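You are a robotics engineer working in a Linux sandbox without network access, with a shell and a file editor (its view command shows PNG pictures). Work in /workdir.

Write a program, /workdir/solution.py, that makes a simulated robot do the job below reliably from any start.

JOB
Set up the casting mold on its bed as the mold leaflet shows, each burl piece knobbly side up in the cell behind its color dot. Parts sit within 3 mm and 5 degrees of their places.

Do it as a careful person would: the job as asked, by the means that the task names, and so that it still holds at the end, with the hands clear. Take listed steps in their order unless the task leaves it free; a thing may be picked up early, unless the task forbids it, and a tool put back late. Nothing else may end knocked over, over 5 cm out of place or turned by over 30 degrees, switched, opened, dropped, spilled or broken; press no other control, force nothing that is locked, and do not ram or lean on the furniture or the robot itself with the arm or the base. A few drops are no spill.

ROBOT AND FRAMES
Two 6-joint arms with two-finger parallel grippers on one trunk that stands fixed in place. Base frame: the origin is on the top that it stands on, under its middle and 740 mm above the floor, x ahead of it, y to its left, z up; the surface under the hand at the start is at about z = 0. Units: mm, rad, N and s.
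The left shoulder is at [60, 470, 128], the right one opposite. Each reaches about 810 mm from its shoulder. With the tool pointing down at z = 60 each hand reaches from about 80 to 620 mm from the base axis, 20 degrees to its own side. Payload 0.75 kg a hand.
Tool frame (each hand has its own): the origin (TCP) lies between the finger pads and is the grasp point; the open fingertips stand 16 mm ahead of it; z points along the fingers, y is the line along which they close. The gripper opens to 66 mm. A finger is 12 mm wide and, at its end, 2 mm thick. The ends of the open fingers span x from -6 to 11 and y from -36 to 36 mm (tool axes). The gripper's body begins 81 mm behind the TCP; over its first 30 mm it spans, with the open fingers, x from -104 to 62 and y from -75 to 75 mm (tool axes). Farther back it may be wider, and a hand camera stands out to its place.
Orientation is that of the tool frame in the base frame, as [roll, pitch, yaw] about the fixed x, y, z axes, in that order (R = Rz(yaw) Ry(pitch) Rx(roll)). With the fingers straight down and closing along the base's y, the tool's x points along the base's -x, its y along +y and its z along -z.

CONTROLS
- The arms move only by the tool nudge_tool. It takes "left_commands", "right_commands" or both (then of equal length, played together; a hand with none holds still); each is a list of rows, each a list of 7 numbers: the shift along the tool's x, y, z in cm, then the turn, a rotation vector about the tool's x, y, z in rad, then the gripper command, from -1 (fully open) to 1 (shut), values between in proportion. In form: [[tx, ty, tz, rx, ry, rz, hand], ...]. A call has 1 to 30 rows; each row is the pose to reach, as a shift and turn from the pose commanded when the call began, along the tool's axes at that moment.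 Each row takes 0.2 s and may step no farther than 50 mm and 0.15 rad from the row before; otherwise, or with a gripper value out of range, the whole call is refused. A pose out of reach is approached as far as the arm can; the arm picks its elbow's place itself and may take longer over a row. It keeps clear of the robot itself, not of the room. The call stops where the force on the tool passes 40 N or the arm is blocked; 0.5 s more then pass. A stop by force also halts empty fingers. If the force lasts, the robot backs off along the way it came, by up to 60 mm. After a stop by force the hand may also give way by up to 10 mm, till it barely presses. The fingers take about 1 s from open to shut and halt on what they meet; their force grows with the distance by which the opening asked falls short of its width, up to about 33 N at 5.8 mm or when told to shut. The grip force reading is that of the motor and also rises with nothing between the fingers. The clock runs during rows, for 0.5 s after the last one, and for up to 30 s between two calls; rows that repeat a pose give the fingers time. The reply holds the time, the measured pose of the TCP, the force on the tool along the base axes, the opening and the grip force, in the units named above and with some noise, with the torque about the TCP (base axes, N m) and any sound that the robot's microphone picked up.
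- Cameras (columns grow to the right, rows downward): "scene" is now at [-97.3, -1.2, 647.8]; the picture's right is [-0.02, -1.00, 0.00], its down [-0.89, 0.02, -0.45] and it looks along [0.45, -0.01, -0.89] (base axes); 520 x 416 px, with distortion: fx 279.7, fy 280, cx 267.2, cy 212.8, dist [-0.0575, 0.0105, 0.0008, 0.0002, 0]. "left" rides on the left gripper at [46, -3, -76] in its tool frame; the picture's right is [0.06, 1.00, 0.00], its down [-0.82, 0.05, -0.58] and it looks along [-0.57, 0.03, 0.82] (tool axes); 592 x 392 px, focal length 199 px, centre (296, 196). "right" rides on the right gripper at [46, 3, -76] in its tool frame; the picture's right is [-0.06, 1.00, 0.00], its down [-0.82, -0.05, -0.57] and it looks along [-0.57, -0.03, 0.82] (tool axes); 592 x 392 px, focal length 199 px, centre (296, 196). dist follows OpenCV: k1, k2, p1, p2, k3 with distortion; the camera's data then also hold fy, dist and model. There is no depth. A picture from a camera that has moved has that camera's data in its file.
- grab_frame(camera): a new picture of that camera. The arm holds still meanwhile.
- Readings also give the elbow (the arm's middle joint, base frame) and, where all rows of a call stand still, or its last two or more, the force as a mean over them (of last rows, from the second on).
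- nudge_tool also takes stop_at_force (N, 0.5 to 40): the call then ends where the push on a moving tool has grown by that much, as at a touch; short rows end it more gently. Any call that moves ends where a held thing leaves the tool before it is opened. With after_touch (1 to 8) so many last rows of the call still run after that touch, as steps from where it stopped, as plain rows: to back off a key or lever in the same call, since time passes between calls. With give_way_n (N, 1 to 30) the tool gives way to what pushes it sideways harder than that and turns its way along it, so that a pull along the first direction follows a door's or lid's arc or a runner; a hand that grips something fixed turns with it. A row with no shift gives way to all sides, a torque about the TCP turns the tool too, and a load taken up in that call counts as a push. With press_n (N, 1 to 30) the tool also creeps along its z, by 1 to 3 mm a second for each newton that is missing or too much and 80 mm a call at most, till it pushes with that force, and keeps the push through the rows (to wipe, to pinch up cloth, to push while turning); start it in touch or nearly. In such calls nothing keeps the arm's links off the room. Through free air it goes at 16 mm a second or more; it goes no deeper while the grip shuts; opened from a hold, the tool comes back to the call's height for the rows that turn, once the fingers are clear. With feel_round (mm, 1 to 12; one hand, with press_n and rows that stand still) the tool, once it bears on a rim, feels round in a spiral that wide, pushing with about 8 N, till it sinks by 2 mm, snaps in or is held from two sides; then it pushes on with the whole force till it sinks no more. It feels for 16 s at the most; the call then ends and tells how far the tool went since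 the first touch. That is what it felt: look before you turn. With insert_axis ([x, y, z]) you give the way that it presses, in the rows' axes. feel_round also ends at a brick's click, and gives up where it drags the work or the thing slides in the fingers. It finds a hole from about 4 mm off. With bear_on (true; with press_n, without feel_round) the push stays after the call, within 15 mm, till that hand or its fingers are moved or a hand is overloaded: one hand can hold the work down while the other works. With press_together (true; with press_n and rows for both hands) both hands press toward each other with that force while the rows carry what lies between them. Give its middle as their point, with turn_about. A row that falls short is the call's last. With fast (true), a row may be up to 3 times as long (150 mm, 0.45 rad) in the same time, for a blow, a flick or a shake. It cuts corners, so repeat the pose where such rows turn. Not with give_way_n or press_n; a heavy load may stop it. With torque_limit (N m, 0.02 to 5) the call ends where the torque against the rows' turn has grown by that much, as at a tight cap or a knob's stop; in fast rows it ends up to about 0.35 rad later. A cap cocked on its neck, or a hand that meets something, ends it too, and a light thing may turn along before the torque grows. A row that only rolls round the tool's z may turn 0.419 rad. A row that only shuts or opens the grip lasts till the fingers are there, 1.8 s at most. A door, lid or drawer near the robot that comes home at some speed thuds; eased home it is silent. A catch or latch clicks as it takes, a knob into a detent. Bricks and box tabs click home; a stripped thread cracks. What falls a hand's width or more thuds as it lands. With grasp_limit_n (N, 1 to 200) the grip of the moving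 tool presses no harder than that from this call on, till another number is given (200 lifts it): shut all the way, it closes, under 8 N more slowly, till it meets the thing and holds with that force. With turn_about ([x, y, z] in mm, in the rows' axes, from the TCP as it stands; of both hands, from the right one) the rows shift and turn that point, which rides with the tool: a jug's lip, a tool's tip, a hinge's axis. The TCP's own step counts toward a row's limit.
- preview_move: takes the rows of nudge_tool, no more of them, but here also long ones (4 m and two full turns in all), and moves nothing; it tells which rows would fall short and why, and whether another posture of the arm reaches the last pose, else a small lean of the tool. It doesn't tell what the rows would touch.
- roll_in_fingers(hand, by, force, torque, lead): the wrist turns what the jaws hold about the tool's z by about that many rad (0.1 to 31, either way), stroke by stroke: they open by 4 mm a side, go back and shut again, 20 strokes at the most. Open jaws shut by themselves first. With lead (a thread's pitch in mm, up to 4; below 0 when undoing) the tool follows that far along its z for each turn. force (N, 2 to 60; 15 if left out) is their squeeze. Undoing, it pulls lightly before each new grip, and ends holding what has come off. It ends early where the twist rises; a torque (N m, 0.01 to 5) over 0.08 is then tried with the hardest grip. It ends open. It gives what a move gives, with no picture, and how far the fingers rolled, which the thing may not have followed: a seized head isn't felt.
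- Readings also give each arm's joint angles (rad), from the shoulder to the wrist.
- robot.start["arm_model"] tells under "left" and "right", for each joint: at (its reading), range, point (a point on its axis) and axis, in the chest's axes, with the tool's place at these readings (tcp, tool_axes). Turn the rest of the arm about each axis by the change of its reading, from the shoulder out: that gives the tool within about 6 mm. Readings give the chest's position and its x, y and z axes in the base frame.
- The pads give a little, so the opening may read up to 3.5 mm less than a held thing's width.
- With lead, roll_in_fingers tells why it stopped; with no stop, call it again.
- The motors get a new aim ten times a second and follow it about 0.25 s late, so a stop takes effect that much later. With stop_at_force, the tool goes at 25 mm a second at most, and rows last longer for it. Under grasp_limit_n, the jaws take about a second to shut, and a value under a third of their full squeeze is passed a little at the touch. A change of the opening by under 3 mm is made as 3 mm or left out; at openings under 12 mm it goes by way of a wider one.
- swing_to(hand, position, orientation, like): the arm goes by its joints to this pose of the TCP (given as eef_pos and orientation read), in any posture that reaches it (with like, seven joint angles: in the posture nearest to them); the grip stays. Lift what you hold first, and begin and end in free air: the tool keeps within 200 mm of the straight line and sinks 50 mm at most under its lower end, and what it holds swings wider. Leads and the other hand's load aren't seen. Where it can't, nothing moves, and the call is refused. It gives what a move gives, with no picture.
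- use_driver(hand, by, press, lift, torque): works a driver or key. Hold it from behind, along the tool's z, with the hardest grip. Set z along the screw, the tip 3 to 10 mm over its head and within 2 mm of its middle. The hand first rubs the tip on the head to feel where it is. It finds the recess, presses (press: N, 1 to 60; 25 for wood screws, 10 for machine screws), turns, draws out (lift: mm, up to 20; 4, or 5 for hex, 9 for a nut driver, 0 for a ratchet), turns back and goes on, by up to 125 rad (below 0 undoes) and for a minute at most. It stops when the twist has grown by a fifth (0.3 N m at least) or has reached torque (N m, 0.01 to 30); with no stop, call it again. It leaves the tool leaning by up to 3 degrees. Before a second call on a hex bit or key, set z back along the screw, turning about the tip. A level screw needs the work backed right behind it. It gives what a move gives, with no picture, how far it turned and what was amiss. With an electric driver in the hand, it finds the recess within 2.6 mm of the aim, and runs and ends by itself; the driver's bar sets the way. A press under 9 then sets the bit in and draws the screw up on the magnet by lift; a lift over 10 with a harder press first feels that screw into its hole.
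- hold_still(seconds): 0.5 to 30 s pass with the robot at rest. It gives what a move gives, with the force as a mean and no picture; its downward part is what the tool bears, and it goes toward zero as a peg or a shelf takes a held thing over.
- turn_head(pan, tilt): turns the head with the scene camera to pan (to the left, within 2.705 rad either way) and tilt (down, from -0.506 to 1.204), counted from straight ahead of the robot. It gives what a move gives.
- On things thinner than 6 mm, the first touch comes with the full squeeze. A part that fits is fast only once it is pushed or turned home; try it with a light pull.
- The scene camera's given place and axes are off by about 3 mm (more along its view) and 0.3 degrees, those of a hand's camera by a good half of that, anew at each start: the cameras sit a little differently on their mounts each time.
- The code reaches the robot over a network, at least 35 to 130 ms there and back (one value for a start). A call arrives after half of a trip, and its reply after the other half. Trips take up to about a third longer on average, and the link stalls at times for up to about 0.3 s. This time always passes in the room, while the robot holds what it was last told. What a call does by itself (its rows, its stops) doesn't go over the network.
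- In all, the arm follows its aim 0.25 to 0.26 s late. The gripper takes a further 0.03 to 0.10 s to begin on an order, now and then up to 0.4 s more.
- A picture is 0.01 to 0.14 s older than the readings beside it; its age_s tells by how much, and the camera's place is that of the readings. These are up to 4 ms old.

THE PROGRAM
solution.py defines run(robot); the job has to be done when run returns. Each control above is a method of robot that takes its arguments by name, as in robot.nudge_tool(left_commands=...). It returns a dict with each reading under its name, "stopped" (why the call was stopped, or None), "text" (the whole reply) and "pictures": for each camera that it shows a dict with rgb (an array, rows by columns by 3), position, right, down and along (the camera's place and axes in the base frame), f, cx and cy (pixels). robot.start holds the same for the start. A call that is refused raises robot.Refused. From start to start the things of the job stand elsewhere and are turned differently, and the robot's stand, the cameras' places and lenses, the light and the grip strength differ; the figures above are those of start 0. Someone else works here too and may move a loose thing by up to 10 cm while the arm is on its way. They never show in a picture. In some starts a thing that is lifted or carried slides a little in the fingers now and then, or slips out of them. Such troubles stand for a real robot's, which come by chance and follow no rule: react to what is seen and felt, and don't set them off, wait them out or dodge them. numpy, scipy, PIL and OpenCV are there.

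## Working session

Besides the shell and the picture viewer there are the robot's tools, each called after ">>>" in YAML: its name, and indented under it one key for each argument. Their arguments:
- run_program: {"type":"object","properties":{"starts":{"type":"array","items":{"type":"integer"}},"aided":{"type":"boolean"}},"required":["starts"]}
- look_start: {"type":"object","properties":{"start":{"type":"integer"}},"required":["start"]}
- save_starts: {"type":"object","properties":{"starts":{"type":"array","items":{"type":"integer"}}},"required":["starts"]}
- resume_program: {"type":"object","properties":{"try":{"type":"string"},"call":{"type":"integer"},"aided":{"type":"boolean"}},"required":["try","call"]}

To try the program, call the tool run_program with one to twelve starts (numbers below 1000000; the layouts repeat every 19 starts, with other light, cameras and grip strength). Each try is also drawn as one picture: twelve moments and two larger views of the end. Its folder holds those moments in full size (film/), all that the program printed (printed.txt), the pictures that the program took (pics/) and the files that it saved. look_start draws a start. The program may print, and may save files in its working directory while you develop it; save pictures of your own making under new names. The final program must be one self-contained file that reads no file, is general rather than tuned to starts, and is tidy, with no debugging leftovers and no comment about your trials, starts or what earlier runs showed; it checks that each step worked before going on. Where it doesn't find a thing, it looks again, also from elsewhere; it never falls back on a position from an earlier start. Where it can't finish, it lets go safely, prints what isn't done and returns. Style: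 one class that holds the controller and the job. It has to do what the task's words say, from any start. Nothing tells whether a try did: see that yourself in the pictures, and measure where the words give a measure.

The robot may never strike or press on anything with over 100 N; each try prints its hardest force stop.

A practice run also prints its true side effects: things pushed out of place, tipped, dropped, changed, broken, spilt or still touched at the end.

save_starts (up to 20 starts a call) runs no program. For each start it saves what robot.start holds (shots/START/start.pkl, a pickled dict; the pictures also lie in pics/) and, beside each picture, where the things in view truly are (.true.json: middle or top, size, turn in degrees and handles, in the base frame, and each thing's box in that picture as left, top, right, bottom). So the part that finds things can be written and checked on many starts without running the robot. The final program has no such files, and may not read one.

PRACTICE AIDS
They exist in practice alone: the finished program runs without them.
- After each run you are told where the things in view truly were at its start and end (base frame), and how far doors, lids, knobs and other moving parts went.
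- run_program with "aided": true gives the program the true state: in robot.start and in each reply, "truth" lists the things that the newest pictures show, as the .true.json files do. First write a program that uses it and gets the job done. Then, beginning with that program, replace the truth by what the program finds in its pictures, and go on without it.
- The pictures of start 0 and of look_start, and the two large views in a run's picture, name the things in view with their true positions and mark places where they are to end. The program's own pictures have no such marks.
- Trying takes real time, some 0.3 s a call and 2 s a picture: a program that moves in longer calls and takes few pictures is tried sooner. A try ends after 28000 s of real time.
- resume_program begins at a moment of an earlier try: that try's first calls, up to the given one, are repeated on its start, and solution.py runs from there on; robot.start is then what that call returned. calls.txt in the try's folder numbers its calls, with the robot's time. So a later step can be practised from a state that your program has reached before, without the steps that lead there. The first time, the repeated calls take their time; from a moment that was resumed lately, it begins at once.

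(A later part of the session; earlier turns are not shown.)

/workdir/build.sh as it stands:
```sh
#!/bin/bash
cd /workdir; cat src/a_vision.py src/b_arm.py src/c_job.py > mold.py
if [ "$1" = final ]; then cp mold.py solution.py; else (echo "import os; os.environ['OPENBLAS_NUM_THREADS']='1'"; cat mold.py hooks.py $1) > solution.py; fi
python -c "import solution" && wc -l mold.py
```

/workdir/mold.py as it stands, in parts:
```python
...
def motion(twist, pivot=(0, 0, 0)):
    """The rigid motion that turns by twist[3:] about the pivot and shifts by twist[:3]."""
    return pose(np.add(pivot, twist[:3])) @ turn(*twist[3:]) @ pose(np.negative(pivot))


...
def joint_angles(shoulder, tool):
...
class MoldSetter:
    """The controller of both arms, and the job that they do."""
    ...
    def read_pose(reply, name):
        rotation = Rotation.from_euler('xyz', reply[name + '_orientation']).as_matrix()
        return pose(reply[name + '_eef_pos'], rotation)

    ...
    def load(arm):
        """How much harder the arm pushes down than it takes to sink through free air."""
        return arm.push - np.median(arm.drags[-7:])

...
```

```bash
cd /workdir && sed -n 900,1283p src/c_job.py
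```

```text
            if before - arm.tool[2, 3] > .6 * stride:
                arm.drags.append(arm.push)
        return False

    def settle(self, arm, force):
        """Lower the held part the last bit, till it bears on something with this force."""
        for _ in range(14):
            if self.load(arm) < force:
                self.creep(arm, (0, 0, -1, 0, 0, 0))

    def aim(self, seat, goal):
        """Where a part has to go, given where the walls stand in their grooves."""
        if seat.shape is WALL:
            return goal @ shift(y=-.5)
        walls = [wall.part.pose for wall in self.seats[:2]]
        x = carry(inverse(self.bed.pose), goal[:3, 3])[0]
        near, far = carry(walls[0], (x, 0, 44)), carry(walls[1], (-x, 0, 44))
        across = carry(inverse(goal), far)[:2] - carry(inverse(goal), near)[:2]
        middle = np.r_[(near + far)[:2] / 2, goal[2, 3]]
        return pose(middle, goal[:3, :3]) @ turn(z=np.arctan(across[1] / across[0]))

    def measure_walls(self, view):
        for seat in filled(self.seats[:2]):
            prior = spread((.3, .3, .15, .004, .001, .002), seat.pose)
            fit = self.fit_part(view, seat.part, seat.part.pose, prior)
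            if fit.matched > 40 and fit.share > .5:
                seat.part.pose = fit.pose

    def splay(self, view):
        """By how much the tops of the two walls are pushed apart."""
        total = 0
        for seat in filled(self.seats[:2]):
            priors = [spread((.3, .3, .15, tilt, .001, .002), seat.pose) for tilt in (.004, .06)]
            fit = self.fit_twice(view, seat.part, seat.part.pose, priors, pivot=seat.pose[:3, 3])
            total -= carry(inverse(seat.part.pose) @ fit.pose, (0, 0, WALL_HEIGHT))[1]
        return total

    def sight(self, arm):
        """Measure the held part and the walls in one picture. True if the held part is seen."""
        view = self.look(arm)
        self.measure_walls(view)
        return self.measure_held(arm, view)

    def tap_along(self, arm, edge, rim, slide, beyond):
        """Tap a leaning part along the rim that it bears on, till it is in line or sinks.

        Friction holds it while it bears, and also while it is pushed against a side. So it is
        moved between taps, and along each axis only as far as needed. A shallow seat's depth
        is no proof of having sunk while the part is well out of line.
        """
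        def error():
            return offset(np.eye(4), inverse(rim) @ arm.tool @ edge)

        def in_base(twist):
            return np.kron(np.eye(2), rim[:3, :3]) @ twist
        first, asked = error()[:2], np.zeros(2)
        for _ in range(14):
            self.settle(arm, TOUCH)
            way = error()
            spare = asked - (first - way[:2])
            due = (way[:2] * slide + beyond > .2) & (spare * slide < 5)
            sunk = way[2] > 3 and (arm.held.shape is DIVIDER or (way[:2] * slide < 1.2).all())
            if sunk or not (due * slide).any():
                break
            step = np.where(slide, due * slide, .6 * way[:2] * (np.abs(spare) < 3))
            asked += step
            self.creep(arm, (0, 0, self.load(arm) / 3 + 2, 0, 0, 0),
                       in_base(np.r_[step, 0, 0, 0, .6 * way[5]]), np.zeros(6),
                       (0, 0, -2, 0, 0, 0), pivot=rim[:3, 3])
        self.creep(arm, in_base(np.r_[np.clip(spare, -1.5, 1.5) - spare, 0, 0, 0, 0]))

    def feel_in(self, arm, seat, nominal, beyond, aside):
        """Lean the held part so that a lower edge dips into its seat; line it up and right it."""
        leg = YOKE_LEG if seat.shape is YOKE else 0
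        slide = min(slides_at(seat, nominal), key=lambda slide: np.linalg.norm(
            wrist_of(arm.shoulder, nominal @ leaning(seat.shape, slide) @ inverse(arm.hold))))

        def edge():
            return arm.hold @ shift(z=leg)

        def rim():
            return raised(self.aim(seat, nominal), seat.depth + leg) @ shift(aside * (not slide[0]))

        def entry():
            return rim() @ shift(*-1.8 * slide) @ leaning(seat.shape, slide)
        self.travel(arm, raised(entry(), leg + 30) @ inverse(edge()))
        self.sight(arm)
        self.reach(arm, raised(entry(), leg + 22) @ inverse(edge()), within=2.5)
        self.descend(arm, edge(), entry(), leg + 12)
        if not self.sight(arm) or not self.descend(arm, edge(), entry(), 1.5, stride=1.5):
            return False
        self.tap_along(arm, edge(), rim(), slide, beyond)
        for share in (.6, .3, 0, 0):
            self.steer(arm, edge(), rim() @ shift(*.3 * slide) @ leaning(seat.shape, share * slide),
                       np.clip((PRESS - self.load(arm)) / 3, 0, 1.8))
        if offset(rim(), arm.tool @ edge())[2] < 3.5:
            self.settle(arm, PRESS)
        return offset(rim(), arm.tool @ edge())[2] > 3

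    def bring_home(self, arm, seat, nominal):
        """Lower a part that has entered its seat. A divider beside its slots splays the walls."""
        if seat.shape is DIVIDER:
            self.descend(arm, arm.hold, self.aim(seat, nominal), seat.depth - 13, stride=3)
            if self.splay(self.look(arm)) > MOST_SPLAY:
                return False
        for _ in range(3):
            goal = self.aim(seat, nominal)
            self.descend(arm, arm.hold, goal, 2, stride=3)
            self.settle(arm, 2 * TOUCH)
            if offset(arm.held.pose, goal)[2] < HOME[seat.shape.kind]:
                return True
            self.creep(arm, (0, 0, self.load(arm) / 3 + 1, 0, 0, 0))
            self.sight(arm)
        return False

    def insert(self, arm, seat, nominal):
        """Bring the held part into its seat, varying the aim a little from try to try."""
        for aim in ((0, 0), (.4, 0), (0, .9), (0, -.9), (.8, 0), (-.3, 0), (.4, 1.5), (.4, -1.5)):
            if self.feel_in(arm, seat, nominal, *aim) and self.bring_home(arm, seat, nominal):
                return self.let_go(arm, 7 if seat.shape is YOKE else 14)
            self.withdraw(arm, nominal[2, 3] + seat.depth + 4 + YOKE_LEG * (seat.shape is YOKE))
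            self.go(arm, raised(arm.tool, 30), stride=8)
        raise Trouble(f'the {seat.name} does not go in')

    def withdraw(self, arm, height):
        """Draw the held part straight up till its foot is at this height, without side pressure."""
        track = arm.held.pose
        for _ in range(25):
            if arm.held.pose[2, 3] < height:
                self.steer(arm, arm.hold, track, -3)

    def lay_in(self, arm, seat, nominal):
        """Lower a burl piece into its cell as far as the fingers fit beside it, and let it sink."""
        self.travel(arm, raised(nominal, seat.depth + 22) @ inverse(arm.hold))
        self.sight(arm)
        goal = self.aim(seat, nominal)
        self.reach(arm, raised(goal, seat.depth + 14) @ inverse(arm.hold), within=2.5)
        self.descend(arm, arm.hold, goal, seat.depth + 7)
        self.sight(arm)
        self.hover_at(arm, goal, max(seat.depth - CELL_REACH - tip_height(inverse(arm.hold)), 0))
        if offset(arm.held.pose, goal)[2] > seat.depth - 15:
            raise Trouble(f'the {seat.name} does not go in')
        self.let_go(arm, CELL_OPENING)

    def hover_at(self, arm, goal, height):
        """Lower the held part to about this height, stopping where it is right over its goal."""
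        for spare in (2.4, 1.2, 0):
            self.descend(arm, arm.hold, goal, height + spare, stride=1.8)
            if np.hypot(*offset(arm.held.pose, goal)[:2]) < .7:
                return

    def centre(self, arm, part, seat):
        """Measure a burl piece in its cell from above, and set it anew till it is in the middle."""
        for tries_left in reversed(range(5)):
            view = self.look_from(arm, self.overhead(arm, seat), 8)
            level = spread((1, 1, .01, 1e-4, 1e-4, 1e-4))
            bed = align(view, [self.bed], self.bodies(), seat.pose[:3, 3], level)
            goal = pose(bed.twist[:3]) @ place_in(seat, part)
            part.pose = self.fit_part(view, part, goal, spread((2, 2, .1, .002, .002, .04))).pose
            part.pose = by_outline(view, part)
            along, across, *_, yaw = offset(inverse(goal) @ part.pose, np.eye(4))
            seat.miss = np.hypot(along, across)
            if seat.miss < CENTRED and abs(yaw) < .05 or abs(along) > 4 or not tries_left:
                return
            arm = self.reset_burl(part, seat, goal @ shift(.7 * along, across), goal)

    def reset_burl(self, part, seat, between, goal):
        """Lower the fingers beside a burl piece, and move it by its top. Gives the arm."""
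        grasps = self.grasps(part.shape, UPRIGHT, shared=False)
        costs = self.put_costs(part, grasps, raised(goal, 12)) + [grasp.cost for grasp in grasps]
        plan = self.cheapest([(costs, part, seat, goal)], grasps)
        arm, tool = plan.arm, between @ plan.grasp.tool
        tool = raised(tool, goal[2, 3] + seat.depth - CELL_REACH - tip_height(tool))
        self.look_from(arm, raised(tool, 30), 2.5)
        self.set_gap(arm, plan.grasp.width + CELL_OPENING)
        self.descend(arm, np.eye(4), tool, 0)
        if offset(arm.tool, tool)[2] < 2:
            self.grip(arm, part, part.pose, plan.grasp)
            self.go(arm, raised(arm.tool, 8), stride=4)
            self.hover_at(arm, goal, 0)
        self.let_go(arm, CELL_OPENING * bool(arm.held))
        return arm

    def overhead(self, arm, seat):
        """A pose from which the hand's camera looks straight down into a seat."""
        def cost(tool):
            turning = np.linalg.norm(offset(tool, arm.tool)[3:])
            return self.effort(arm, tool, FULL_GAP, None) + 2 * turning
        camera = pose(CAMERA_MOUNT[arm.name][:3, 3])
        return min((raised(seat.pose, 165) @ turn(z=yaw) @ turn(y=.17) @ DOWN @ inverse(camera)
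                    for yaw in np.arange(8) * PI / 4), key=cost)

    def stand_down(self, arm, spot):
        """Set the held part on the table."""
        self.travel(arm, raised(spot, 30) @ inverse(arm.hold))
        self.measure_held(arm, self.look(arm))
        self.reach(arm, raised(spot, 15) @ inverse(arm.hold), within=2.5)
        self.descend(arm, arm.hold, spot, 3, stride=3)
        self.settle(arm, TOUCH)
        part = arm.held
        self.let_go(arm, 14)
        part.pose = pose(part.pose[:3, 3] * (1, 1, 0) + (0, 0, spot[2, 3]), spot[:3, :3])

    def is_askew(self, view, part, seat):
        """Whether the picture shows a divider beside its slots, or a part's end on the rim."""
        if part.shape.kind in ('divider', 'burl'):
            return part.shape is DIVIDER and self.splay(view) > MOST_SPLAY
        goal = place_in(seat, part)
        pitch = seat.depth / (WALL.size[0] if part.shape is WALL else 2 * WALL_Y)
        prior = spread((.7, .6, .2, .005, .002, .7 / part.shape.size[0]), goal)
        propped = [raised(goal, seat.depth / 2) @ about_middle(part.shape, turn(y=side * pitch))
                   for side in (1, -1)]
        level, *rivals = (self.fit_part(view, part, each, prior).share for each in [goal] + propped)
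        return max(rivals) > max(level + .04, .55)

    def is_seated(self, view, part, seat):
        """Whether the picture shows the part in this seat. One that is new there gets its pose."""
        goal = place_in(seat, part)
        burl = part.shape.kind == 'burl'
        sigmas = ([(2, 2, .1, .002, .002, .04), (3, 3, 4, .1, .1, .04)] if burl else
                  [(.7, .7, .2, .005, .003, .01), (1.5, 1.5, 3, .03, .02, .02)])
        priors = [spread(each, goal) for each in sigmas]
        fit = self.fit_twice(view, part, goal, priors, lowest=goal[2, 3] - 1.5)
        error = offset(fit.pose, goal)
        if burl:
            others = [body for body in self.bodies() if body is not part]
            placed = (hue_share(view, Record(shape=part.shape, pose=fit.pose), others) > .6
                      and error[2] < 8 and tilt_of(fit.pose) < .3)
        else:
            placed = np.linalg.norm(error[:3]) < 3 and np.linalg.norm(error[3:]) < .07
        seated = placed and fit.share > .55 and fit.matched > 12
        if seated and not part.seat:
            part.pose = fit.pose
        return seated

    # -------------------------------------------------------------- the job, step by step

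    def missing(self):
        return [part for part in self.parts if part.pose is None]

    def confirm(self, arm, part, seat):
        """Look at a part from one or two places, and count it as seated if it is."""
        burl, spots = part.shape.kind == 'burl', [self.beside(arm, arm.tool), arm.tool]
        for spot in reversed(spots) if burl else spots:
            view = self.look_from(arm, spot, 8)
            if self.is_askew(view, part, seat):
                break
            if self.is_seated(view, part, seat):
                if burl:
                    self.centre(arm, part, seat)
                seat.part, part.seat = part, seat
                return True
        return False

    def advance(self, parts, seats):
        """Look at the handiest of these parts, and move it on unless it is in a seat already."""
        plan = self.plan(parts, seats)
        arm, part = self.inspect(plan), plan.part
        seat = self.seat_near(part)
        if not (seat and self.confirm(arm, part, seat)):
            self.move(part, seats)

    def move(self, part, seats):
        """Bring a part into one of these seats, or a step nearer to that; without seats, aside."""
        plan = self.plan([part], seats)
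        failures = sum(np.linalg.norm(place - middle_of(part)) < 12 for place in self.failed_picks)
        if failures > 1 or not np.isfinite(plan.cost):
            self.failed_picks = []
            if self.on_bed(part.shape, part.pose) and self.take_apart() or self.shove(part):
                return
        if not np.isfinite(plan.cost):
            self.lose(part, f'there is no way to move the {part.shape.kind}')
        arm, seat = plan.arm, plan.seat
        self.failed_picks.append(middle_of(part))
        grasp = self.take(arm, part, plan.grasp)
        self.failed_picks.pop()
        if seat:
            (self.lay_in if part.shape.kind == 'burl' else self.insert)(arm, seat, plan.goal)
            if not self.confirm(arm, part, seat):
                raise Trouble(f'the {seat.name} is not in its seat')
        elif plan.goal is not None:
            self.stand_down(arm, plan.goal)
        elif grasp.shared:
            self.put_aside(self.hand_over(arm))
        else:
            self.put_aside(arm)
            self.survey()

    def take_apart(self):
        """Put aside the last seated part that the fingers can get at. False if there is none."""
        for seat in filled(self.seats)[::-1]:
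            part = seat.part
            if np.isfinite(self.plan([part], []).cost):
                seat.part = part.seat = None
                self.move(part, [])
                return True
        return False

    def next_step(self, due):
        """Fill this seat or a like one, once no part is lost or astray on the bed, or in early."""
        loose = [part for part in self.parts if part.seat is None and part.pose is not None]
        strays = [part for part in loose if self.on_bed(part.shape, part.pose)]
        wanted = [part for part in loose if part.shape is due.shape]
        early = any(STAGES.index(seat.shape.kind) > STAGES.index(due.shape.kind)
                    for seat in filled(self.seats))
        self.spilt &= bool(self.missing())
        if strays:
            self.advance(strays, [])
        elif self.spilt or not wanted:
            self.search()
        elif not (early and self.take_apart()):
            self.advance(wanted, [seat for seat in self.seats
                                  if seat.shape is due.shape and not seat.part])

    def check_mold(self):
        """Look the mold over. A part that no view shows in its seat counts as missing."""
        doubtful = filled(self.seats)
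        for spot, arm in product(((-20, 50, 125, 0, 0), (10, 0, 125, -60, 10)), self.arms):
            if doubtful:
                view = self.look_from(arm, self.viewpoint(arm, *spot), 15)
                doubtful = [seat for seat in doubtful if not self.is_seated(view, seat.part, seat)]
        for seat in doubtful:
            seat.part.pose = seat.part.seat = seat.part = None
        if doubtful:
            raise Trouble('out of place: ' + ', '.join(seat.name for seat in doubtful))

    def free_hands(self):
        """Draw empty hands away from whatever they are at, and set down what is still held."""
        for arm in self.arms:
            if self.bed and distances([arm.tool[:3, 3] * (1, 1, 0)], self.bed)[0] < 50:
                self.spilt = True
            if arm.held and arm.gap < arm.width - 4:
                arm.held.pose = arm.held = None
            if not arm.held and not arm.parked:
                self.back_off(arm, min(max(arm.gap + 4, 20), FULL_GAP))
        for arm in self.arms:
            if arm.held:
                self.withdraw(arm, GROOVE_FLOOR + WALL_HEIGHT)
                self.put_aside(arm)

    def work(self):
        """Take stock, and do what is left of the job in the leaflet's order."""
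        if self.troubles:
            self.free_hands()
        self.survey()
        for arm in self.arms[::-1]:
            if not arm.learnt:
                self.learn_arm(arm)
        self.check_mold()
        for _ in range(4 * len(self.seats)):
            empty = [seat for seat in self.seats if seat.part is None]
            if not empty:
                return self.check_mold()
            self.next_step(empty[0])
        raise Trouble('the job does not get on')

    def run(self):
        while self.troubles < PATIENCE:
            try:
                self.work()
                break
            except SETBACKS as trouble:
                print('Trouble:', trouble)
                self.troubles += 1
        self.finish()

    def finish(self):
        """Let go safely, take the hands away and tell what is not done."""
        steps = [self.free_hands] * 2 if self.troubles == PATIENCE else []
        steps += [partial(*call) for call in product((self.set_down_here, self.park), self.arms)]
        for step in steps:
            try:
                step()
            except SETBACKS as trouble:
                print('Trouble:', trouble)
        missing = [seat.name for seat in self.seats if seat.part is None or seat.miss > TOLERANCE]
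        if missing or not self.seats:
            print('Not done:', ', '.join(missing) or 'the whole mold')
        else:
            print('The mold is set up.')


def run(robot):
    MoldSetter(robot).run()
```

```bash
cd /workdir && cat probe.py; cat hooks.py; ls runs/055_start141 | head; sed -n 440,475p runs/055_start141/calls.txt | cut -c1-250; cat runs/055_start141/printed.txt | head -40
```

```text
def run(robot):
    print('\n'.join(l for l in robot.start['text'].split('\n') if not l.startswith(('left_','chest','head'))))


# ================================================================== DEV HOOKS
import sys as _sys, pickle as _pk, time as _tm, os as _os, traceback as _tb
np.set_printoptions(precision=2, suppress=True, linewidth=200)
_DEG = np.array([1, 1, 1, 57.3, 57.3, 57.3])
_f = None
def _log(*a):
    global _f
    if _f is None: _f = open('dbg.txt', 'w')
    print(*a, file=_f, flush=True)
class _Rec:
    def __init__(s, robot):
        s._r = robot; s.start = robot.start; s.Refused = robot.Refused; s.log = []; s.n = 0; s.truth = None; s.t = 0
    def __getattr__(s, name):
        def call(**kw):
            s.n += 1
            r = getattr(s._r, name)(**kw); s.log.append((name, kw, r)); s.truth = r.get('truth', s.truth); s.t = r.get('time', s.t)
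            if r.get('stopped') or 'sound' in r.get('text', '').lower() or 'short' in r.get('text', '').lower(): _log(f'[{s.n}] TEXT', r['text'][:330].replace('\n', ' | '))
            return r
        return call
def _overlay(view, bodies, name):
    im = cv2.resize(view.image[..., ::-1].clip(0, 255).astype(np.uint8), None, fx=2, fy=2, interpolation=cv2.INTER_CUBIC)
    for b in bodies:
        for u in visible_edges(view, [b], bodies).pixels:
            cv2.circle(im, tuple(((u + .5) * 32 - 8).astype(int)), 12, (0, 0, 255) if b.shape is not YOKE else (255, 255, 0), -1, cv2.LINE_AA, 4)
    cv2.drawContours(im, [c * 2 for c in cv2.findContours(np.uint8(view.clear < .5), cv2.RETR_LIST, cv2.CHAIN_APPROX_NONE)[0]], -1, (0, 160, 160), 1)
    _os.makedirs('dbg', exist_ok=True); cv2.imwrite(f'dbg/{name}.jpg', im, [cv2.IMWRITE_JPEG_QUALITY, 88])
_align = align
_last = []
def align(*a, **k):
    f = _align(*a, **k); _last.append(f); return f
class _Dev(MoldSetter):
    def p(s, *a): _log(f'[{s.robot.n} {s.robot.t:.0f}s]', *a)
    def survey(s, *a, **k):
        r = super().survey(*a, **k); _overlay(s.scene, s.bodies(), f'{s.robot.n:04d}_scene')
        s.p('survey', s.bed.pose[:2, 3], [(q.shape.kind, None if q.pose is None else (carry(q.pose, q.shape.middle).round().astype(int).tolist(), round(q.pose[2, 2]))) for q in s.parts if q.seat is None]); return r
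    def look(s, arm, *a, **k):
        s.view = None
        try: return super().look(arm, *a, **k)
        finally: _overlay(s.view, s.bodies(), f'{s.robot.n:04d}_{arm.name}')
    def calibrate(s, arm, view):
        s.view = view; ok = super().calibrate(arm, view); f = _last[-1]
        s.p('  cal', arm.name, bool(ok), f'{f.matched:.0f}/{f.expected}', f.twist * _DEG); return ok
    def measure_held(s, arm, view):
        h = arm.hold; n = len(_last)
        try: return super().measure_held(arm, view)
        finally: _overlay(view, s.bodies(), f'{s.robot.n:04d}_{arm.name}'); ch = offset(arm.hold, h) * _DEG; s.p('  held' if np.abs(ch).max() < 2 else '  SLID', arm.held.shape.kind, [f'{f.matched:.0f}/{f.expected}' for f in _last[n:]], 'change', ch[::2].round(1), s.true_err(arm.held))
    def identify(s, view, part, *a, **k):
        h = part.pose; n = len(_last); ok = super().identify(view, part, *a, **k)
        s.p('  ident', part.shape.kind, ok, len(_last) - n, [f'{f.matched:.0f}/{f.expected}' for f in sorted(_last[n:], key=lambda f: f.expected / 2 - f.matched)[:3]], offset(part.pose, h) * _DEG, 'z %.1f up' % part.pose[2, 3], part.pose[:3, 2] * 57.3)
        _overlay(view, s.bodies(), f'{s.robot.n:04d}_id'); return ok
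    def plan(s, *a, **k):
        t = _tm.process_time(); q = super().plan(*a, **k)
        s.p('plan', q.part.shape.kind, q.part.pose[:2, 3].round(), q.arm.name, q.seat.name if q.seat else 'FALLEN' if q.goal is None else q.goal[:2, 3], 'cost %.0f' % q.cost, 'lean %.0f' % np.degrees(np.arcsin(-q.grasp.tool[2, 0])), 'w', q.grasp.width, '%.1fs' % (_tm.process_time() - t)); return q
    def creep(s, arm, *tw, **k):
        twist = np.sum(tw, 0)
        try: super().creep(arm, *tw, **k)
        finally:
            e = offset(inverse(s.ref) @ arm.held.pose, np.eye(4)) * _DEG if arm.held and getattr(s, 'ref', None) is not None else offset(arm.tool, s.tgoal) * _DEG
            s.p('    creep', *('%.1f' % v for v in twist * _DEG), '->', *('%.1f' % v for v in e), 'load %.1f' % s.load(arm))
    def descend(s, arm, hold, goal, *a, **k):
        s.tgoal = goal @ inverse(hold); s.p('   descend', a, k); return super().descend(arm, hold, goal, *a, **k)
    def feel_in(s, arm, seat, nominal, *a):
        s.ref = s.aim(seat, nominal); r = super().feel_in(arm, seat, nominal, *a); s.p('FEEL', seat.name, a, r); return r
    def stand_down(s, arm, spot, *a): s.p('RELAY', spot[:2, 3]); s.ref = spot; super().stand_down(arm, spot, *a)
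    def let_go(s, arm, *a): s.tgoal = arm.tool; super().let_go(arm, *a)
    def withdraw(s, *a): s.p('withdraw'); super().withdraw(*a)
    def take(s, *a):
        g = super().take(*a); s.ref = None; return g
    def _unused(s, *a):
        super().take(*a); s.ref = None
    def tap_along(s, arm, *a):
        e = lambda: ' '.join('%.1f' % v for v in offset(inverse(s.ref) @ arm.held.pose, np.eye(4)) * _DEG)
        n = s.robot.n; e0 = e(); super().tap_along(arm, *a); s.p('  TAP', s.robot.n - n, 'calls', e0, '=>', e())
    def true_err(s, part):
        if not s.robot.truth or part is None: return ''
        mid = carry(part.pose, part.shape.middle)
        c = [t for t in s.robot.truth if part.shape.kind in t['name'] and 'holder' not in t['name'] and 'centre' in t]
        if not c: return ''
        t = min(c, key=lambda t: np.linalg.norm(np.array(t['centre']) - mid))
        return 'truth-est %s tilt %s (%.0f)' % ((np.array(t['centre']) - mid).round(1), t.get('tilt'), np.degrees(np.arccos(min(part.pose[2, 2], 1))))
    def aim(s, seat, nominal):
        s.ref = super().aim(seat, nominal); return s.ref
    def work(s):
        s.ref = None
        try: return super().work()
        except Exception as t: s.p("RECOVER", t, "" if isinstance(t, Trouble) else _tb.format_exc()); raise
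    def splay(s, view):
        r = super().splay(view); s.p('  SPLAY %.1f' % r, [f'{f.matched:.0f}/{f.expected}' for f in _last[-4:]]); return r
    def meeting(s, giver, taker):
        t = _tm.process_time(); f, g = super().meeting(giver, taker); s.p('MEET', giver.name, f[:3, 3].round(), 'grasp', g.tool[:3, 3].round(), g.width, '%.1fs' % (_tm.process_time() - t)); s.ref = None; s.meet = 2; return f, g
    def fit_part(s, view, part, *a, **k):
        f = super().fit_part(view, part, *a, **k)
        if getattr(s, 'meet', 0):
            s.meet -= 1; s.p('  taker sees', f'{f.matched:.0f}/{f.expected}', f.twist * _DEG); _overlay(view, [Record(shape=part.shape, pose=f.pose)], f'{s.robot.n:04d}_meet')
        return f
    def grip(s, arm, part, frame, grasp):
        try: super().grip(arm, part, frame, grasp)
        finally: s.p('  grip', arm.name, arm.gap, 'of', grasp.width, (offset(arm.tool, frame @ grasp.tool) * _DEG).round(1))
    def is_seated(s, view, part, seat, *a, **k):
        ok = super().is_seated(view, part, seat, *a, **k)
        s.p('CHECKED' if part.seat else 'SEATED', seat.name, ok, [f'{f.matched:.0f}/{f.expected}' for f in _last[-2:]], '' if part.shape.kind != 'burl' else '%.2f' % hue_share(view, part, s.bodies()), min((offset(inverse(g) @ part.pose, np.eye(4)) * _DEG for g in alike(part.shape, seat.pose)), key=np.linalg.norm))
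        _overlay(view, s.bodies(), f'{s.robot.n:04d}_seat'); return ok
def run(robot):
    cv2.setNumThreads(1); r = _Rec(robot); job = _Dev(r)
    try: job.run()
    finally:
        _pk.dump((r.start, r.log), open('log.pkl', 'wb')); print('cpu %.0f calls %d' % (_tm.process_time(), r.n))
_shove = MoldSetter.shove
def _dev_shove(s, part):
    s.p('SHOVE', part.shape.kind, middle_of(part).round()); s.ref = None; r = _shove(s, part); s.p('SHOVED', r); return r
_Dev.shove = _dev_shove
_askew = MoldSetter.is_askew
def _dev_askew(s, view, part, seat):
    r = _askew(s, view, part, seat)
    if part.shape.kind in ('wall', 'yoke'): s.p('  ASKEW', seat.name, r, ['%.2f' % f.share for f in _last[-3:]])
    return r
_Dev.is_askew = _dev_askew
_apart = MoldSetter.take_apart
def _dev_apart(s):
    s.p('APART'); r = _apart(s); s.p('APARTED', r); return r
_Dev.take_apart = _dev_apart
_search = MoldSetter.search
def _dev_search(s):
    s.p('SEARCH', [q.shape.kind for q in s.missing()]); m = s.missing(); _search(s); s.p('SEARCHED', [None if q.pose is None else (middle_of(q).round().tolist(), round(q.pose[2, 2])) for q in m])
_Dev.search = _dev_search
def _true_off(s, seat):
    t = [t for t in s.robot.truth or [] if t['name'] == seat.name]
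    if not t: return ''
    y = {'b': 38, 'o': 0, 'p': -38}[seat.name[0]]; c = t[0]['centre']
    return 'true %d %d %d' % ((c[0] - 10 + 25) % 50 - 25, (c[1] - y + 25) % 50 - 25, (t[0]['yaw'] + 180) % 180 - 90)
_centre, _reset = MoldSetter.centre, MoldSetter.reset_burl
def _dev_centre(s, arm, part, seat):
    _centre(s, arm, part, seat); s.p('CENTRED', seat.name[:3], '%.1f' % seat.miss, (offset(part.pose, place_in(seat, part)) * _DEG)[[0, 1, 5]].round(1), _true_off(s, seat))
def _dev_reset(s, part, seat, between, goal):
    s.p('RESET', seat.name[:3], '%.1f' % seat.miss, (offset(part.pose, goal) * _DEG)[[0, 1, 5]].round(1), _true_off(s, seat)); s.ref = goal; return _reset(s, part, seat, between, goal)
_Dev.centre, _Dev.reset_burl = _dev_centre, _dev_reset
calls.txt
film
film.png
pics
printed.txt
solution.py
440 704.1 s nudge_tool
441 705.1 s nudge_tool
442 706.0 s nudge_tool
443 706.8 s nudge_tool
444 708.6 s nudge_tool
445 708.6 s grab_frame
446 715.4 s nudge_tool
447 718.8 s nudge_tool
448 719.8 s nudge_tool
449 719.8 s grab_frame
450 720.9 s nudge_tool
451 721.6 s nudge_tool
452 722.4 s nudge_tool
453 723.2 s nudge_tool
454 724.0 s nudge_tool
455 726.3 s nudge_tool
456 727.7 s nudge_tool
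457 728.9 s nudge_tool
458 730.0 s turn_head
459 730.0 s grab_frame
460 735.2 s nudge_tool
461 736.0 s nudge_tool
462 736.0 s grab_frame
463 740.5 s nudge_tool
464 741.7 s nudge_tool
465 743.1 s nudge_tool
466 744.0 s nudge_tool
467 744.1 s grab_frame
468 745.1 s nudge_tool
469 745.9 s nudge_tool
470 746.7 s nudge_tool
471 747.5 s nudge_tool
472 748.2 s nudge_tool
473 750.6 s nudge_tool
474 752.1 s nudge_tool
475 753.3 s nudge_tool
Trouble: the right arm does not get to its goal
Trouble: the right arm does not get to its goal
Trouble: the right arm does not get to its goal
Trouble: the right arm does not get to its goal
Trouble: the right arm does not get to its goal
Trouble: the right arm does not get to its goal
Trouble: the right arm does not get to its goal
Trouble: the right arm does not get to its goal
Trouble: the right arm does not get to its goal
Trouble: the right arm does not get to its goal
Trouble: the right arm does not get to its goal
Trouble: the right arm does not get to its goal
Trouble: the right arm does not get to its goal
Trouble: the right arm does not get to its goal
Trouble: the right arm does not get to its goal
Trouble: the right arm does not get to its goal
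Trouble: the right arm does not get to its goal
Trouble: the right arm does not get to its goal
Trouble: the right arm does not get to its goal
Trouble: the right arm does not get to its goal
Trouble: the right arm does not get to its goal
Trouble: the right arm does not get to its goal
Trouble: the right arm does not get to its goal
Trouble: the right arm does not get to its goal
Trouble: the right arm does not get to its goal
Trouble: the right arm does not get to its goal
Not done: blue burl piece, orange burl piece, purple burl piece, left yoke, right yoke
```

```bash
cd /workdir && cat > t73.py <<'EOF'
import pickle,glob,sys
for f in sorted(glob.glob('runs/0[45]*/log.pkl')):
    try: L=pickle.load(open(f,'rb'))
    except Exception as e: print(f,e); continue
    n=[i for i,e in enumerate(L) if 'out of reach' in str(e)]
    if n: print(f,len(L),n)
EOF
python t73.py | cut -c1-200 | head -40; python - <<'EOF'
import pickle
L=pickle.load(open('/workdir/runs/056_start141/log.pkl','rb'))
print(type(L),len(L)); print(str(L[20])[:1800])
EOF
```

```text
runs/056_start141/log.pkl 2 [1]
<class 'tuple'> 2Traceback (most recent call last):
  File "<stdin>", line 3, in <module>
IndexError: tuple index out of range
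```

```bash
cd /workdir && cat > t73.py <<'EOF'
import pickle,glob,sys
for f in sorted(glob.glob('runs/0[345]*/log.pkl')):
    try: st,L=pickle.load(open(f,'rb'))
    except Exception as e: print(f,e); continue
    n=[i+1 for i,e in enumerate(L) if 'out of reach' in e[2].get('text','')]
    if n: print(f,len(L),n)
EOF
grep -l "out of reach" runs/*/dbg.txt | tail -30; grep -h "out of reach" runs/056_start141/dbg.txt runs/05[34]*/dbg.txt runs/04[67]*/dbg.txt | cut -c1-330 | head -20; du -sh runs; df -h /workdir | tail -1
```

```text
runs/021_start10/dbg.txt
runs/029_start1/dbg.txt
runs/035_start22/dbg.txt
5.7G	runs
/dev/vda        252G  8.1G   74G  10% /
```

```bash
cd /workdir && grep -h "out of reach" runs/021_start10/dbg.txt runs/029_start1/dbg.txt runs/035_start22/dbg.txt | cut -c1-400 | head -12; python t73.py; python - <<'EOF'
import pickle
st,L=pickle.load(open('/workdir/runs/056_start141/log.pkl','rb'))
print(len(L)); 
for i,e in enumerate(L):
    if 'out of reach' in str(e[2]): print(i, e[2]['text'][:400])
print(L[20][2]['text']); print(L[20][2].keys())
EOF
```

```text
[93] TEXT time: 137.1 | left_eef_pos: [129.2, 84.1, 130.0] | left_orientation: [3.049, -0.01, -1.232] | left_wrist_force: [1.0, -6.6, 0.6] | left_moment: [0.2, -0.03, 0.0] | left_finger_gap: 11.0 | left_gripper_force: 33.7 | left_joint angles: [1.347, 0.14, 0.0, 1.73, 0.096, 1.253, -3.056] | left_elbow: [82.0, 372.1, 417.1] | left hand out of reach, approa
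[101] TEXT time: 145.4 | left_eef_pos: [46.3, 52.3, 107.2] | left_orientation: [3.076, 0.017, -1.234] | left_wrist_force: [-0.4, 7.9, -0.3] | left_moment: [-0.04, 0.02, -0.04] | left_finger_gap: 65.8 | left_gripper_force: 0.0 | left_joint angles: [1.571, 0.253, 0.0, 1.648, 0.072, 1.236, -2.827] | left_elbow: [60.2, 337.1, 404.1] | left hand out of reach, ap
[962] TEXT time: 1489.6 | left_eef_pos: [265.2, 26.3, 60.4] | left_orientation: [-2.855, 0.7, -1.443] | left_wrist_force: [-1.9, 5.3, -0.9] | left_moment: [-0.11, 0.06, -0.08] | left_finger_gap: 11.1 | left_gripper_force: 32.9 | left_joint angles: [1.29, 1.127, 0.0, 0.429, -0.473, 2.187, 2.728] | left_elbow: [142.2, 185.0, 203.1] | left hand out of reach, a
[963] TEXT time: 1492.0 | left_eef_pos: [264.2, 28.1, 59.8] | left_orientation: [-2.854, 0.714, -1.44] | left_wrist_force: [-3.5, 13.4, -2.1] | left_moment: [-0.2, 0.02, -0.14] | left_finger_gap: 11.1 | left_gripper_force: 32.9 | left_joint angles: [1.292, 1.127, 0.0, 0.438, -0.478, 2.192, 2.728] | left_elbow: [142.2, 185.0, 203.1] | left hand out of reach,
[967] TEXT time: 1498.7 | left_eef_pos: [262.3, 28.4, 57.8] | left_orientation: [-2.836, 0.716, -1.419] | left_wrist_force: [-2.0, 6.5, 0.3] | left_moment: [0.0, 0.12, 0.03] | left_finger_gap: 11.1 | left_gripper_force: 33.0 | left_joint angles: [1.297, 1.126, 0.0, 0.449, -0.478, 2.189, 2.749] | left_elbow: [140.0, 185.1, 203.1] | left hand out of reach, ap
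[968] TEXT time: 1500.8 | left_eef_pos: [262.6, 28.5, 57.3] | left_orientation: [-2.836, 0.715, -1.423] | left_wrist_force: [-3.5, 15.5, -1.4] | left_moment: [-0.14, 0.01, -0.08] | left_finger_gap: 11.1 | left_gripper_force: 32.9 | left_joint angles: [1.295, 1.127, 0.0, 0.45, -0.478, 2.187, 2.747] | left_elbow: [140.0, 185.1, 203.1] | left hand out of reach
[969] TEXT time: 1502.9 | left_eef_pos: [262.7, 28.2, 54.8] | left_orientation: [-2.848, 0.719, -1.435] | left_wrist_force: [1.0, -8.9, 0.3] | left_moment: [0.25, 0.05, 0.13] | left_finger_gap: 11.1 | left_gripper_force: 32.5 | left_joint angles: [1.295, 1.131, 0.0, 0.452, -0.475, 2.183, 2.74] | left_elbow: [141.0, 184.0, 202.2] | left hand out of reach, ap
[971] TEXT time: 1506.3 | left_eef_pos: [262.0, 28.1, 54.0] | left_orientation: [-2.843, 0.717, -1.427] | left_wrist_force: [1.6, -10.1, 2.2] | left_moment: [0.02, 0.04, 0.05] | left_finger_gap: 11.1 | left_gripper_force: 32.7 | left_joint angles: [1.295, 1.129, 0.0, 0.456, -0.473, 2.182, 2.747] | left_elbow: [141.0, 184.0, 202.2] | left hand out of reach, 
[973] TEXT time: 1509.9 | left_eef_pos: [262.8, 27.8, 54.5] | left_orientation: [-2.843, 0.721, -1.431] | left_wrist_force: [-4.0, 10.9, 2.9] | left_moment: [-0.06, -0.01, 0.01] | left_finger_gap: 11.1 | left_gripper_force: 32.8 | left_joint angles: [1.297, 1.136, 0.0, 0.442, -0.48, 2.189, 2.737] | left_elbow: [141.1, 183.9, 199.8] | left hand out of reach,
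[976] TEXT time: 1515.3 | left_eef_pos: [262.6, 26.7, 51.9] | left_orientation: [-2.826, 0.71, -1.407] | left_wrist_force: [2.5, -15.0, 8.9] | left_moment: [-0.2, 0.07, 0.03] | left_finger_gap: 11.1 | left_gripper_force: 32.3 | left_joint angles: [1.297, 1.147, 0.0, 0.429, -0.48, 2.189, 2.759] | left_elbow: [141.0, 183.2, 196.9] | left hand out of reach, ap
[977] TEXT time: 1516.3 | left_eef_pos: [262.6, 27.2, 52.0] | left_orientation: [-2.828, 0.714, -1.41] | left_wrist_force: [2.4, -15.4, 6.7] | left_moment: [-0.37, 0.07, -0.04] | left_finger_gap: 11.1 | left_gripper_force: 33.0 | left_joint angles: [1.297, 1.143, 0.0, 0.436, -0.48, 2.185, 2.756] | left_elbow: [139.9, 183.0, 197.9] | left hand out of reach, 
[978] TEXT time: 1517.1 | left_eef_pos: [262.6, 28.0, 52.3] | left_orientation: [-2.833, 0.719, -1.419] | left_wrist_force: [3.7, -16.4, 2.3] | left_moment: [-0.38, 0.0, -0.11] | left_finger_gap: 11.1 | left_gripper_force: 33.0 | left_joint angles: [1.297, 1.14, 0.0, 0.443, -0.482, 2.185, 2.749] | left_elbow: [141.0, 184.1, 199.0] | left hand out of reach, 
runs/035_start22/log.pkl 269 [269]
runs/056_start141/log.pkl 965 [434]
965
433 time: 696.1
left_eef_pos: [244.0, 499.5, 164.8]
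left_orientation: [-3.133, 0.033, -3.093]
left_wrist_force: [-0.2, -0.9, -0.6]
left_moment: [0.0, -0.02, 0.01]
left_finger_gap: 65.9
left_gripper_force: 0.1
left_joint angles: [-0.173, -0.586, 0.0, 2.313, 0.014, 1.386, -0.127]
left_elbow: [-54.3, 450.0, 411.2]
right_eef_pos: [166.3, -355.6, 83.6]
right_orientation: [3.126, -0.459, 2.918]
right_wrist_
time: 36.6
left_eef_pos: [269.4, 62.5, 196.5]
left_orientation: [3.127, 0.019, 3.14]
left_wrist_force: [-3.9, 8.8, -3.6]
left_moment: [-0.18, -0.03, -0.04]
left_finger_gap: 65.9
left_gripper_force: 0.2
left_joint angles: [1.107, 0.351, 0.0, 1.196, -0.023, 1.599, 1.103]
left_elbow: [130.8, 328.0, 389.0]
right_eef_pos: [240.9, -493.9, 173.2]
right_orientation: [3.089, 0.018, 3.106]
right_wrist_force: [-2.7, 1.5, -1.6]
right_moment: [-0.08, -0.14, 0.0]
right_finger_gap: 65.9
right_gripper_force: 0.0
right_joint angles: [-0.192, -0.588, 0.0, 2.286, 0.054, 1.436, -0.166]
right_elbow: [-54.9, -448.1, 411.1]
left joints allow a turn about the tool's z of: [4.014, -1.92]
chest position: [0.0, 0.1, 127.9]
chest axes: [[1.0, 0.0, 0.0], [0.0, 1.0, 0.0], [0.0, 0.0, 1.0]]
head pan, tilt: [0.002, 1.049]
dict_keys(['stopped', 'text', 'time', 'left_eef_pos', 'left_orientation', 'left_wrist_force', 'left_moment', 'left_finger_gap', 'left_gripper_force', 'left_joint angles', 'left_elbow', 'right_eef_pos', 'right_orientation', 'right_wrist_force', 'right_moment', 'right_finger_gap', 'right_gripper_force', 'right_joint angles', 'right_elbow', "left joints allow a turn about the tool's z of", 'chest position', 'chest axes', 'head pan, tilt', 'pictures'])
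```

```bash
cd /workdir && ./build.sh >/dev/null && cat > t74.py <<'EOF'
import pickle,sys,numpy as np
from mold import *
np.set_printoptions(precision=3,suppress=True,linewidth=200)
run=sys.argv[1]; a,b=int(sys.argv[2]),int(sys.argv[3]); name=sys.argv[4]
st,L=pickle.load(open(f'runs/{run}/log.pkl','rb'))
sh=np.add(st['arm_model'][name]['point'][1], st['chest position'])
cmd=MoldSetter.read_pose(st,name)
for i,(n,kw,r) in enumerate(L,1):
    rows=kw.get(name+'_commands')
    if rows:
        row=np.array(rows[-1]); cmd=cmd@motion(np.r_[row[:3]*10,row[3:6]])
        rd=MoldSetter.read_pose(r,name)
        if r['stopped']: cmd=rd
        if a<=i<=b or i%60==0:
            print(i,len(rows),rd[:3,3].round(1),'cmd-read',(cmd[:3,3]-rd[:3,3]).round(1),joint_angles(sh,cmd)-joint_angles(sh,rd), [l for l in r['text'].split('\n') if 'reach' in l])
EOF
python t74.py 056_start141 428 450 right | cut -c1-300
```

```text
120 16 [ 239.6 -494.1  172.4] cmd-read [ 2.2 -1.7  1.2] [ 0.001  0.01  -0.01  -0.007  0.002  0.002] []
240 5 [ 304.  -113.    82.6] cmd-read [-1.5  0.1 -1.5] [-0.004  0.002  0.003  0.016 -0.    -0.008] []
300 5 [304.7 -74.5  98.4] cmd-read [-0.1  0.7 -0.7] [-0.005  0.003 -0.002  0.015  0.001 -0.01 ] []
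360 5 [ 170.5 -313.    53.7] cmd-read [-3.6 -0.4 -0.4] [ 0.001 -0.003  0.007  0.01   0.004  0.   ] []
420 5 [311.3 -33.8  47.7] cmd-read [-2.9  1.5 -2.6] [ 0.003  0.004  0.001  0.01  -0.003  0.004] []
428 2 [310.7 -74.  107.2] cmd-read [-1.1  0.7 11.9] [-0.002 -0.023 -0.005  0.014  0.007 -0.014] []
430 30 [ 212.2 -263.7  113.8] cmd-read [-2.2 -0.5  3.6] [-0.003 -0.012  0.001  0.009  0.011  0.001] []
431 14 [ 166.5 -352.3  115.1] cmd-read [-2.3 -0.   1.4] [ 0.    -0.003  0.     0.005  0.012  0.005] []
432 2 [ 165.6 -353.6   95. ] cmd-read [-2.3 -0.6 -0.9] [ 0.003  0.005  0.003  0.001  0.006 -0.004] []
434 2 [ 166.3 -355.6   83.6] cmd-read [-2.7 -1.2 -4.8] [-0.002  0.004  0.018  0.003 -0.017 -0.005] ["right hand out of reach, approached as far as the arm can: row 2 (row 2: the arm would meet the robot's body; short by 5.0 mm and 0.0 rad)"]
436 2 [ 166.  -355.9   83. ] cmd-read [-2.4 -0.9 -4.2] [-0.004  0.005  0.015  0.005 -0.014 -0.007] []
437 1 [ 165.6 -356.5   76.1] cmd-read [-2.4 -1.3 -5.9] [-0.004  0.014  0.016  0.004 -0.018 -0.006] []
438 5 [ 166.  -356.3   72.3] cmd-read [-2.8 -1.5 -6.1] [-0.004  0.015  0.017  0.004 -0.018 -0.01 ] []
439 5 [ 165.1 -356.9   67.3] cmd-read [-1.9 -1.2 -5.2] [-0.006  0.011  0.015  0.005 -0.018 -0.014] []
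440 5 [ 165.9 -356.9   63.5] cmd-read [-2.1 -1.  -5.5] [-0.004  0.013  0.015  0.005 -0.02  -0.012] []
441 5 [ 166.1 -356.8   59.2] cmd-read [-2.3 -1.1 -5.3] [-0.004  0.014  0.014  0.005 -0.018 -0.014] []
442 5 [ 165.7 -356.6   55. ] cmd-read [-1.9 -1.3 -5.1] [-0.005  0.013  0.014  0.005 -0.018 -0.016] []
443 5 [ 165.6 -357.2   51.2] cmd-read [-1.8 -0.7 -5.4] [-0.003  0.018  0.011  0.005 -0.019 -0.014] []
444 5 [ 167.1 -356.5   47.7] cmd-read [-3. -1. -6.] [-0.001  0.014  0.017  0.006 -0.023 -0.013] []
445 5 [ 166.4 -356.4   43.1] cmd-read [-3.1 -1.1 -5.5] [-0.001  0.014  0.015  0.005 -0.019 -0.015] []
446 5 [ 165.6 -356.7   40. ] cmd-read [-2.7 -0.9 -6. ] [-0.     0.019  0.013  0.006 -0.022 -0.015] []
447 2 [ 165.  -356.2   39.5] cmd-read [-2.1 -1.4 -5.5] [-0.008  0.018  0.013  0.007 -0.019 -0.014] []
448 4 [ 165.7 -356.2   53.3] cmd-read [ 1.3  0.1 -0.7] [-0.006 -0.001  0.002  0.004 -0.008 -0.005] []
449 7 [ 162.7 -358.2  128.5] cmd-read [1.7 1.2 0.1] [ 0.004  0.003 -0.005 -0.001 -0.005  0.005] []
450 30 [273.1 -91.2 117.1] cmd-read [-0.2  4.3 -0.7] [ 0.001 -0.     0.003  0.005 -0.024 -0.003] []
480 5 [310.   -1.9  82.7] cmd-read [-0.2 -0.2 -1.8] [-0.003 -0.003  0.011  0.007 -0.016  0.004] []
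540 5 [309.5 -14.8 111.4] cmd-read [-0.4  2.4  2.9] [ 0.001 -0.01   0.009  0.006 -0.019  0.002] []
600 5 [309.1 -15.3  58.7] cmd-read [-0.6  1.3 -3.7] [ 0.001  0.     0.013  0.005 -0.022  0.001] []
660 5 [309.4 -51.2  69.7] cmd-read [-1.   1.2 -3.6] [ 0.002 -0.002  0.016  0.004 -0.026  0.005] []
720 5 [ 386.8 -226.4   37.5] cmd-read [-1.5 -1.4 -6.4] [-0.001  0.007  0.014  0.001 -0.017 -0.001] []
900 1 [ 322.2 -124.4  131.1] cmd-read [-1.4  1.4 -7.4] [ 0.005  0.006  0.017  0.    -0.025  0.002] []
960 6 [ 239.2 -498.1  173.4] cmd-read [-0.5 -1.3  1.3] [ 0.003 -0.015  0.005 -0.01  -0.008  0.01 ] []
```

```bash
cd /workdir && cat > solution.py <<'EOF'
def run(robot):
    def show(tag, r):
        print(tag, r['right_eef_pos'], r['right_orientation'], r['right_joint angles'], [l for l in r['text'].split('\n') if 'reach' in l])
    show('start', robot.start)
    def mv(x, y, z, n=3):
        r = robot.nudge_tool(right_commands=[[x*(k+1)/n, y*(k+1)/n, z*(k+1)/n, 0, 0, 0, -1] for k in range(n)] + [[x, y, z, 0, 0, 0, -1]] * 2)
        show(f'move {x} {y} {z}', r)
    mv(0, 0, -3); mv(0, 0, 3)
    mv(4, 0, 0); mv(-4, 0, 0)
    mv(8, 0, 0); mv(-8, 0, 0)
    mv(8, 0, 0); mv(0, 0, 0); mv(-8, 0, 0)
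EOF
```

```text
(no output)
```

>>> resume_program:
  try: "055_start141"
  call: 449

```text
start 141: the program ran to its end; ended at 734 s after 9 calls; force stops 0; side effects: none; picture: runs/059_start141/film.png
truly, at the start (base frame, mm): slotted side wall middle [184.0, 54.0, 23.0], turned 77.0 degrees; red clamp yoke middle [491.0, 306.0, 20.0], turned 163.0 degrees; slotted side wall middle [201.0, 290.0, 23.0], turned -88.0 degrees; red clamp yoke middle [378.0, 263.0, 20.0], turned 92.0 degrees; white mold divider middle [191.0, -227.0, 25.0], turned -101.0 degrees; white mold divider middle [183.0, -270.0, 25.0], turned -101.0 degrees; white mold divider middle [174.0, -313.0, 25.0], turned -101.0 degrees; white mold divider middle [166.0, -356.0, 25.0], turned -101.0 degrees; blue burl piece middle [297.0, -304.0, 17.0], turned -53.0 degrees; orange burl piece middle [319.0, -374.0, 17.0], turned -71.0 degrees; purple burl piece middle [388.0, -226.0, 17.0], turned -71.0 degrees; mold leaflet middle [571.0, -50.0, 133.0], turned -89.0 degrees; divider holder middle [178.0, -291.0, 8.0], turned -101.0 degrees; red rim gasket middle [310.0, -790.0, 5.0], turned -90.0 degrees
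truly, at the end (base frame, mm): slotted side wall middle [351.0, -49.0, 31.0], turned 90.0 degrees; red clamp yoke middle [491.0, 306.0, 20.0], turned 163.0 degrees; slotted side wall middle [269.0, -50.0, 31.0], turned -90.0 degrees; red clamp yoke middle [378.0, 263.0, 20.0], turned 92.0 degrees; white mold divider middle [310.0, -107.0, 34.0], turned 90.0 degrees; white mold divider middle [310.0, -69.0, 34.0], turned 90.0 degrees; white mold divider middle [311.0, -30.0, 34.0], turned 90.0 degrees; white mold divider middle [165.0, -360.0, 25.0], turned -101.0 degrees; blue burl piece middle [297.0, -304.0, 17.0], turned -53.0 degrees; orange burl piece middle [319.0, -374.0, 17.0], turned -71.0 degrees; purple burl piece middle [388.0, -226.0, 17.0], turned -71.0 degrees; divider holder middle [178.0, -295.0, 8.0], turned -101.0 degrees; red exhaust valve middle [303.0, 485.0, 17.0], turned -90.0 degrees; short green vane middle [303.0, 530.0, 20.0], turned 0.0 degrees; white oil strainer middle [303.0, 440.0, 21.0], turned -90.0 degrees; pump parts board middle [275.0, 545.0, 12.0], turned -90.0 degrees
start [165.4, -355.1, 95.6] [3.131, -0.459, 2.92] [0.452, -0.339, 0.0, 2.457, 0.295, 1.393, 0.569] []
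move 0 0 -3 [175.1, -360.5, 117.2] [-3.141, -0.477, 2.913] [0.41, -0.342, 0.0, 2.384, 0.279, 1.497, 0.562] []
move 0 0 3 [164.6, -356.4, 95.1] [3.128, -0.459, 2.922] [0.449, -0.342, 0.0, 2.463, 0.295, 1.393, 0.564] []
move 4 0 0 [131.3, -346.9, 109.9] [3.131, -0.461, 2.918] [0.572, -0.464, 0.0, 2.498, 0.333, 1.442, 0.698] []
move -4 0 0 [161.3, -355.8, 93.5] [3.131, -0.469, 2.917] [0.452, -0.342, 0.0, 2.471, 0.302, 1.391, 0.569] []
move 8 0 0 [98.1, -341.3, 128.5] [3.131, -0.458, 2.918] [0.712, -0.593, 0.0, 2.513, 0.372, 1.503, 0.859] []
move -8 0 0 [148.8, -352.7, 95.6] [-3.108, -0.511, 2.85] [0.478, -0.347, 0.0, 2.482, 0.326, 1.421, 0.642] []
move 8 0 0 [96.2, -338.8, 127.8] [3.131, -0.457, 2.918] [0.731, -0.592, 0.0, 2.513, 0.377, 1.494, 0.874] []
move 0 0 0 [96.0, -339.0, 127.7] [3.131, -0.457, 2.918] [0.731, -0.592, 0.0, 2.515, 0.377, 1.494, 0.874] []
move -8 0 0 [160.5, -355.0, 92.1] [3.136, -0.471, 2.915] [0.459, -0.335, 0.0, 2.471, 0.302, 1.386, 0.572] []
```

```bash
cd /workdir && cat > solution.py <<'EOF'
def run(robot):
    def show(tag, r):
        print(tag, r['right_eef_pos'], r['right_orientation'], r['right_joint angles'], r['right_wrist_force'], [l[50:] for l in r['text'].split('\n') if 'reach' in l])
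    show('start', robot.start)
    def mv(x, y, z, n=3):
        r = robot.nudge_tool(right_commands=[[x*(k+1)/n, y*(k+1)/n, z*(k+1)/n, 0, 0, 0, -1] for k in range(n)] + [[x, y, z, 0, 0, 0, -1]] * 2)
        show(f'move {x} {y} {z}', r)
    mv(0, 0, -3); mv(0, 0, 3)
    mv(0, 0, 3); mv(0, 0, -6); mv(0, 0, 3)
    mv(0, 0, 3); mv(0, 0, 0); mv(0, 0, -6); mv(0, 0, 3)
    mv(2, 0, 3); mv(-2, 0, -6); mv(0, 0, 3)
EOF
```

```text
(no output)
```

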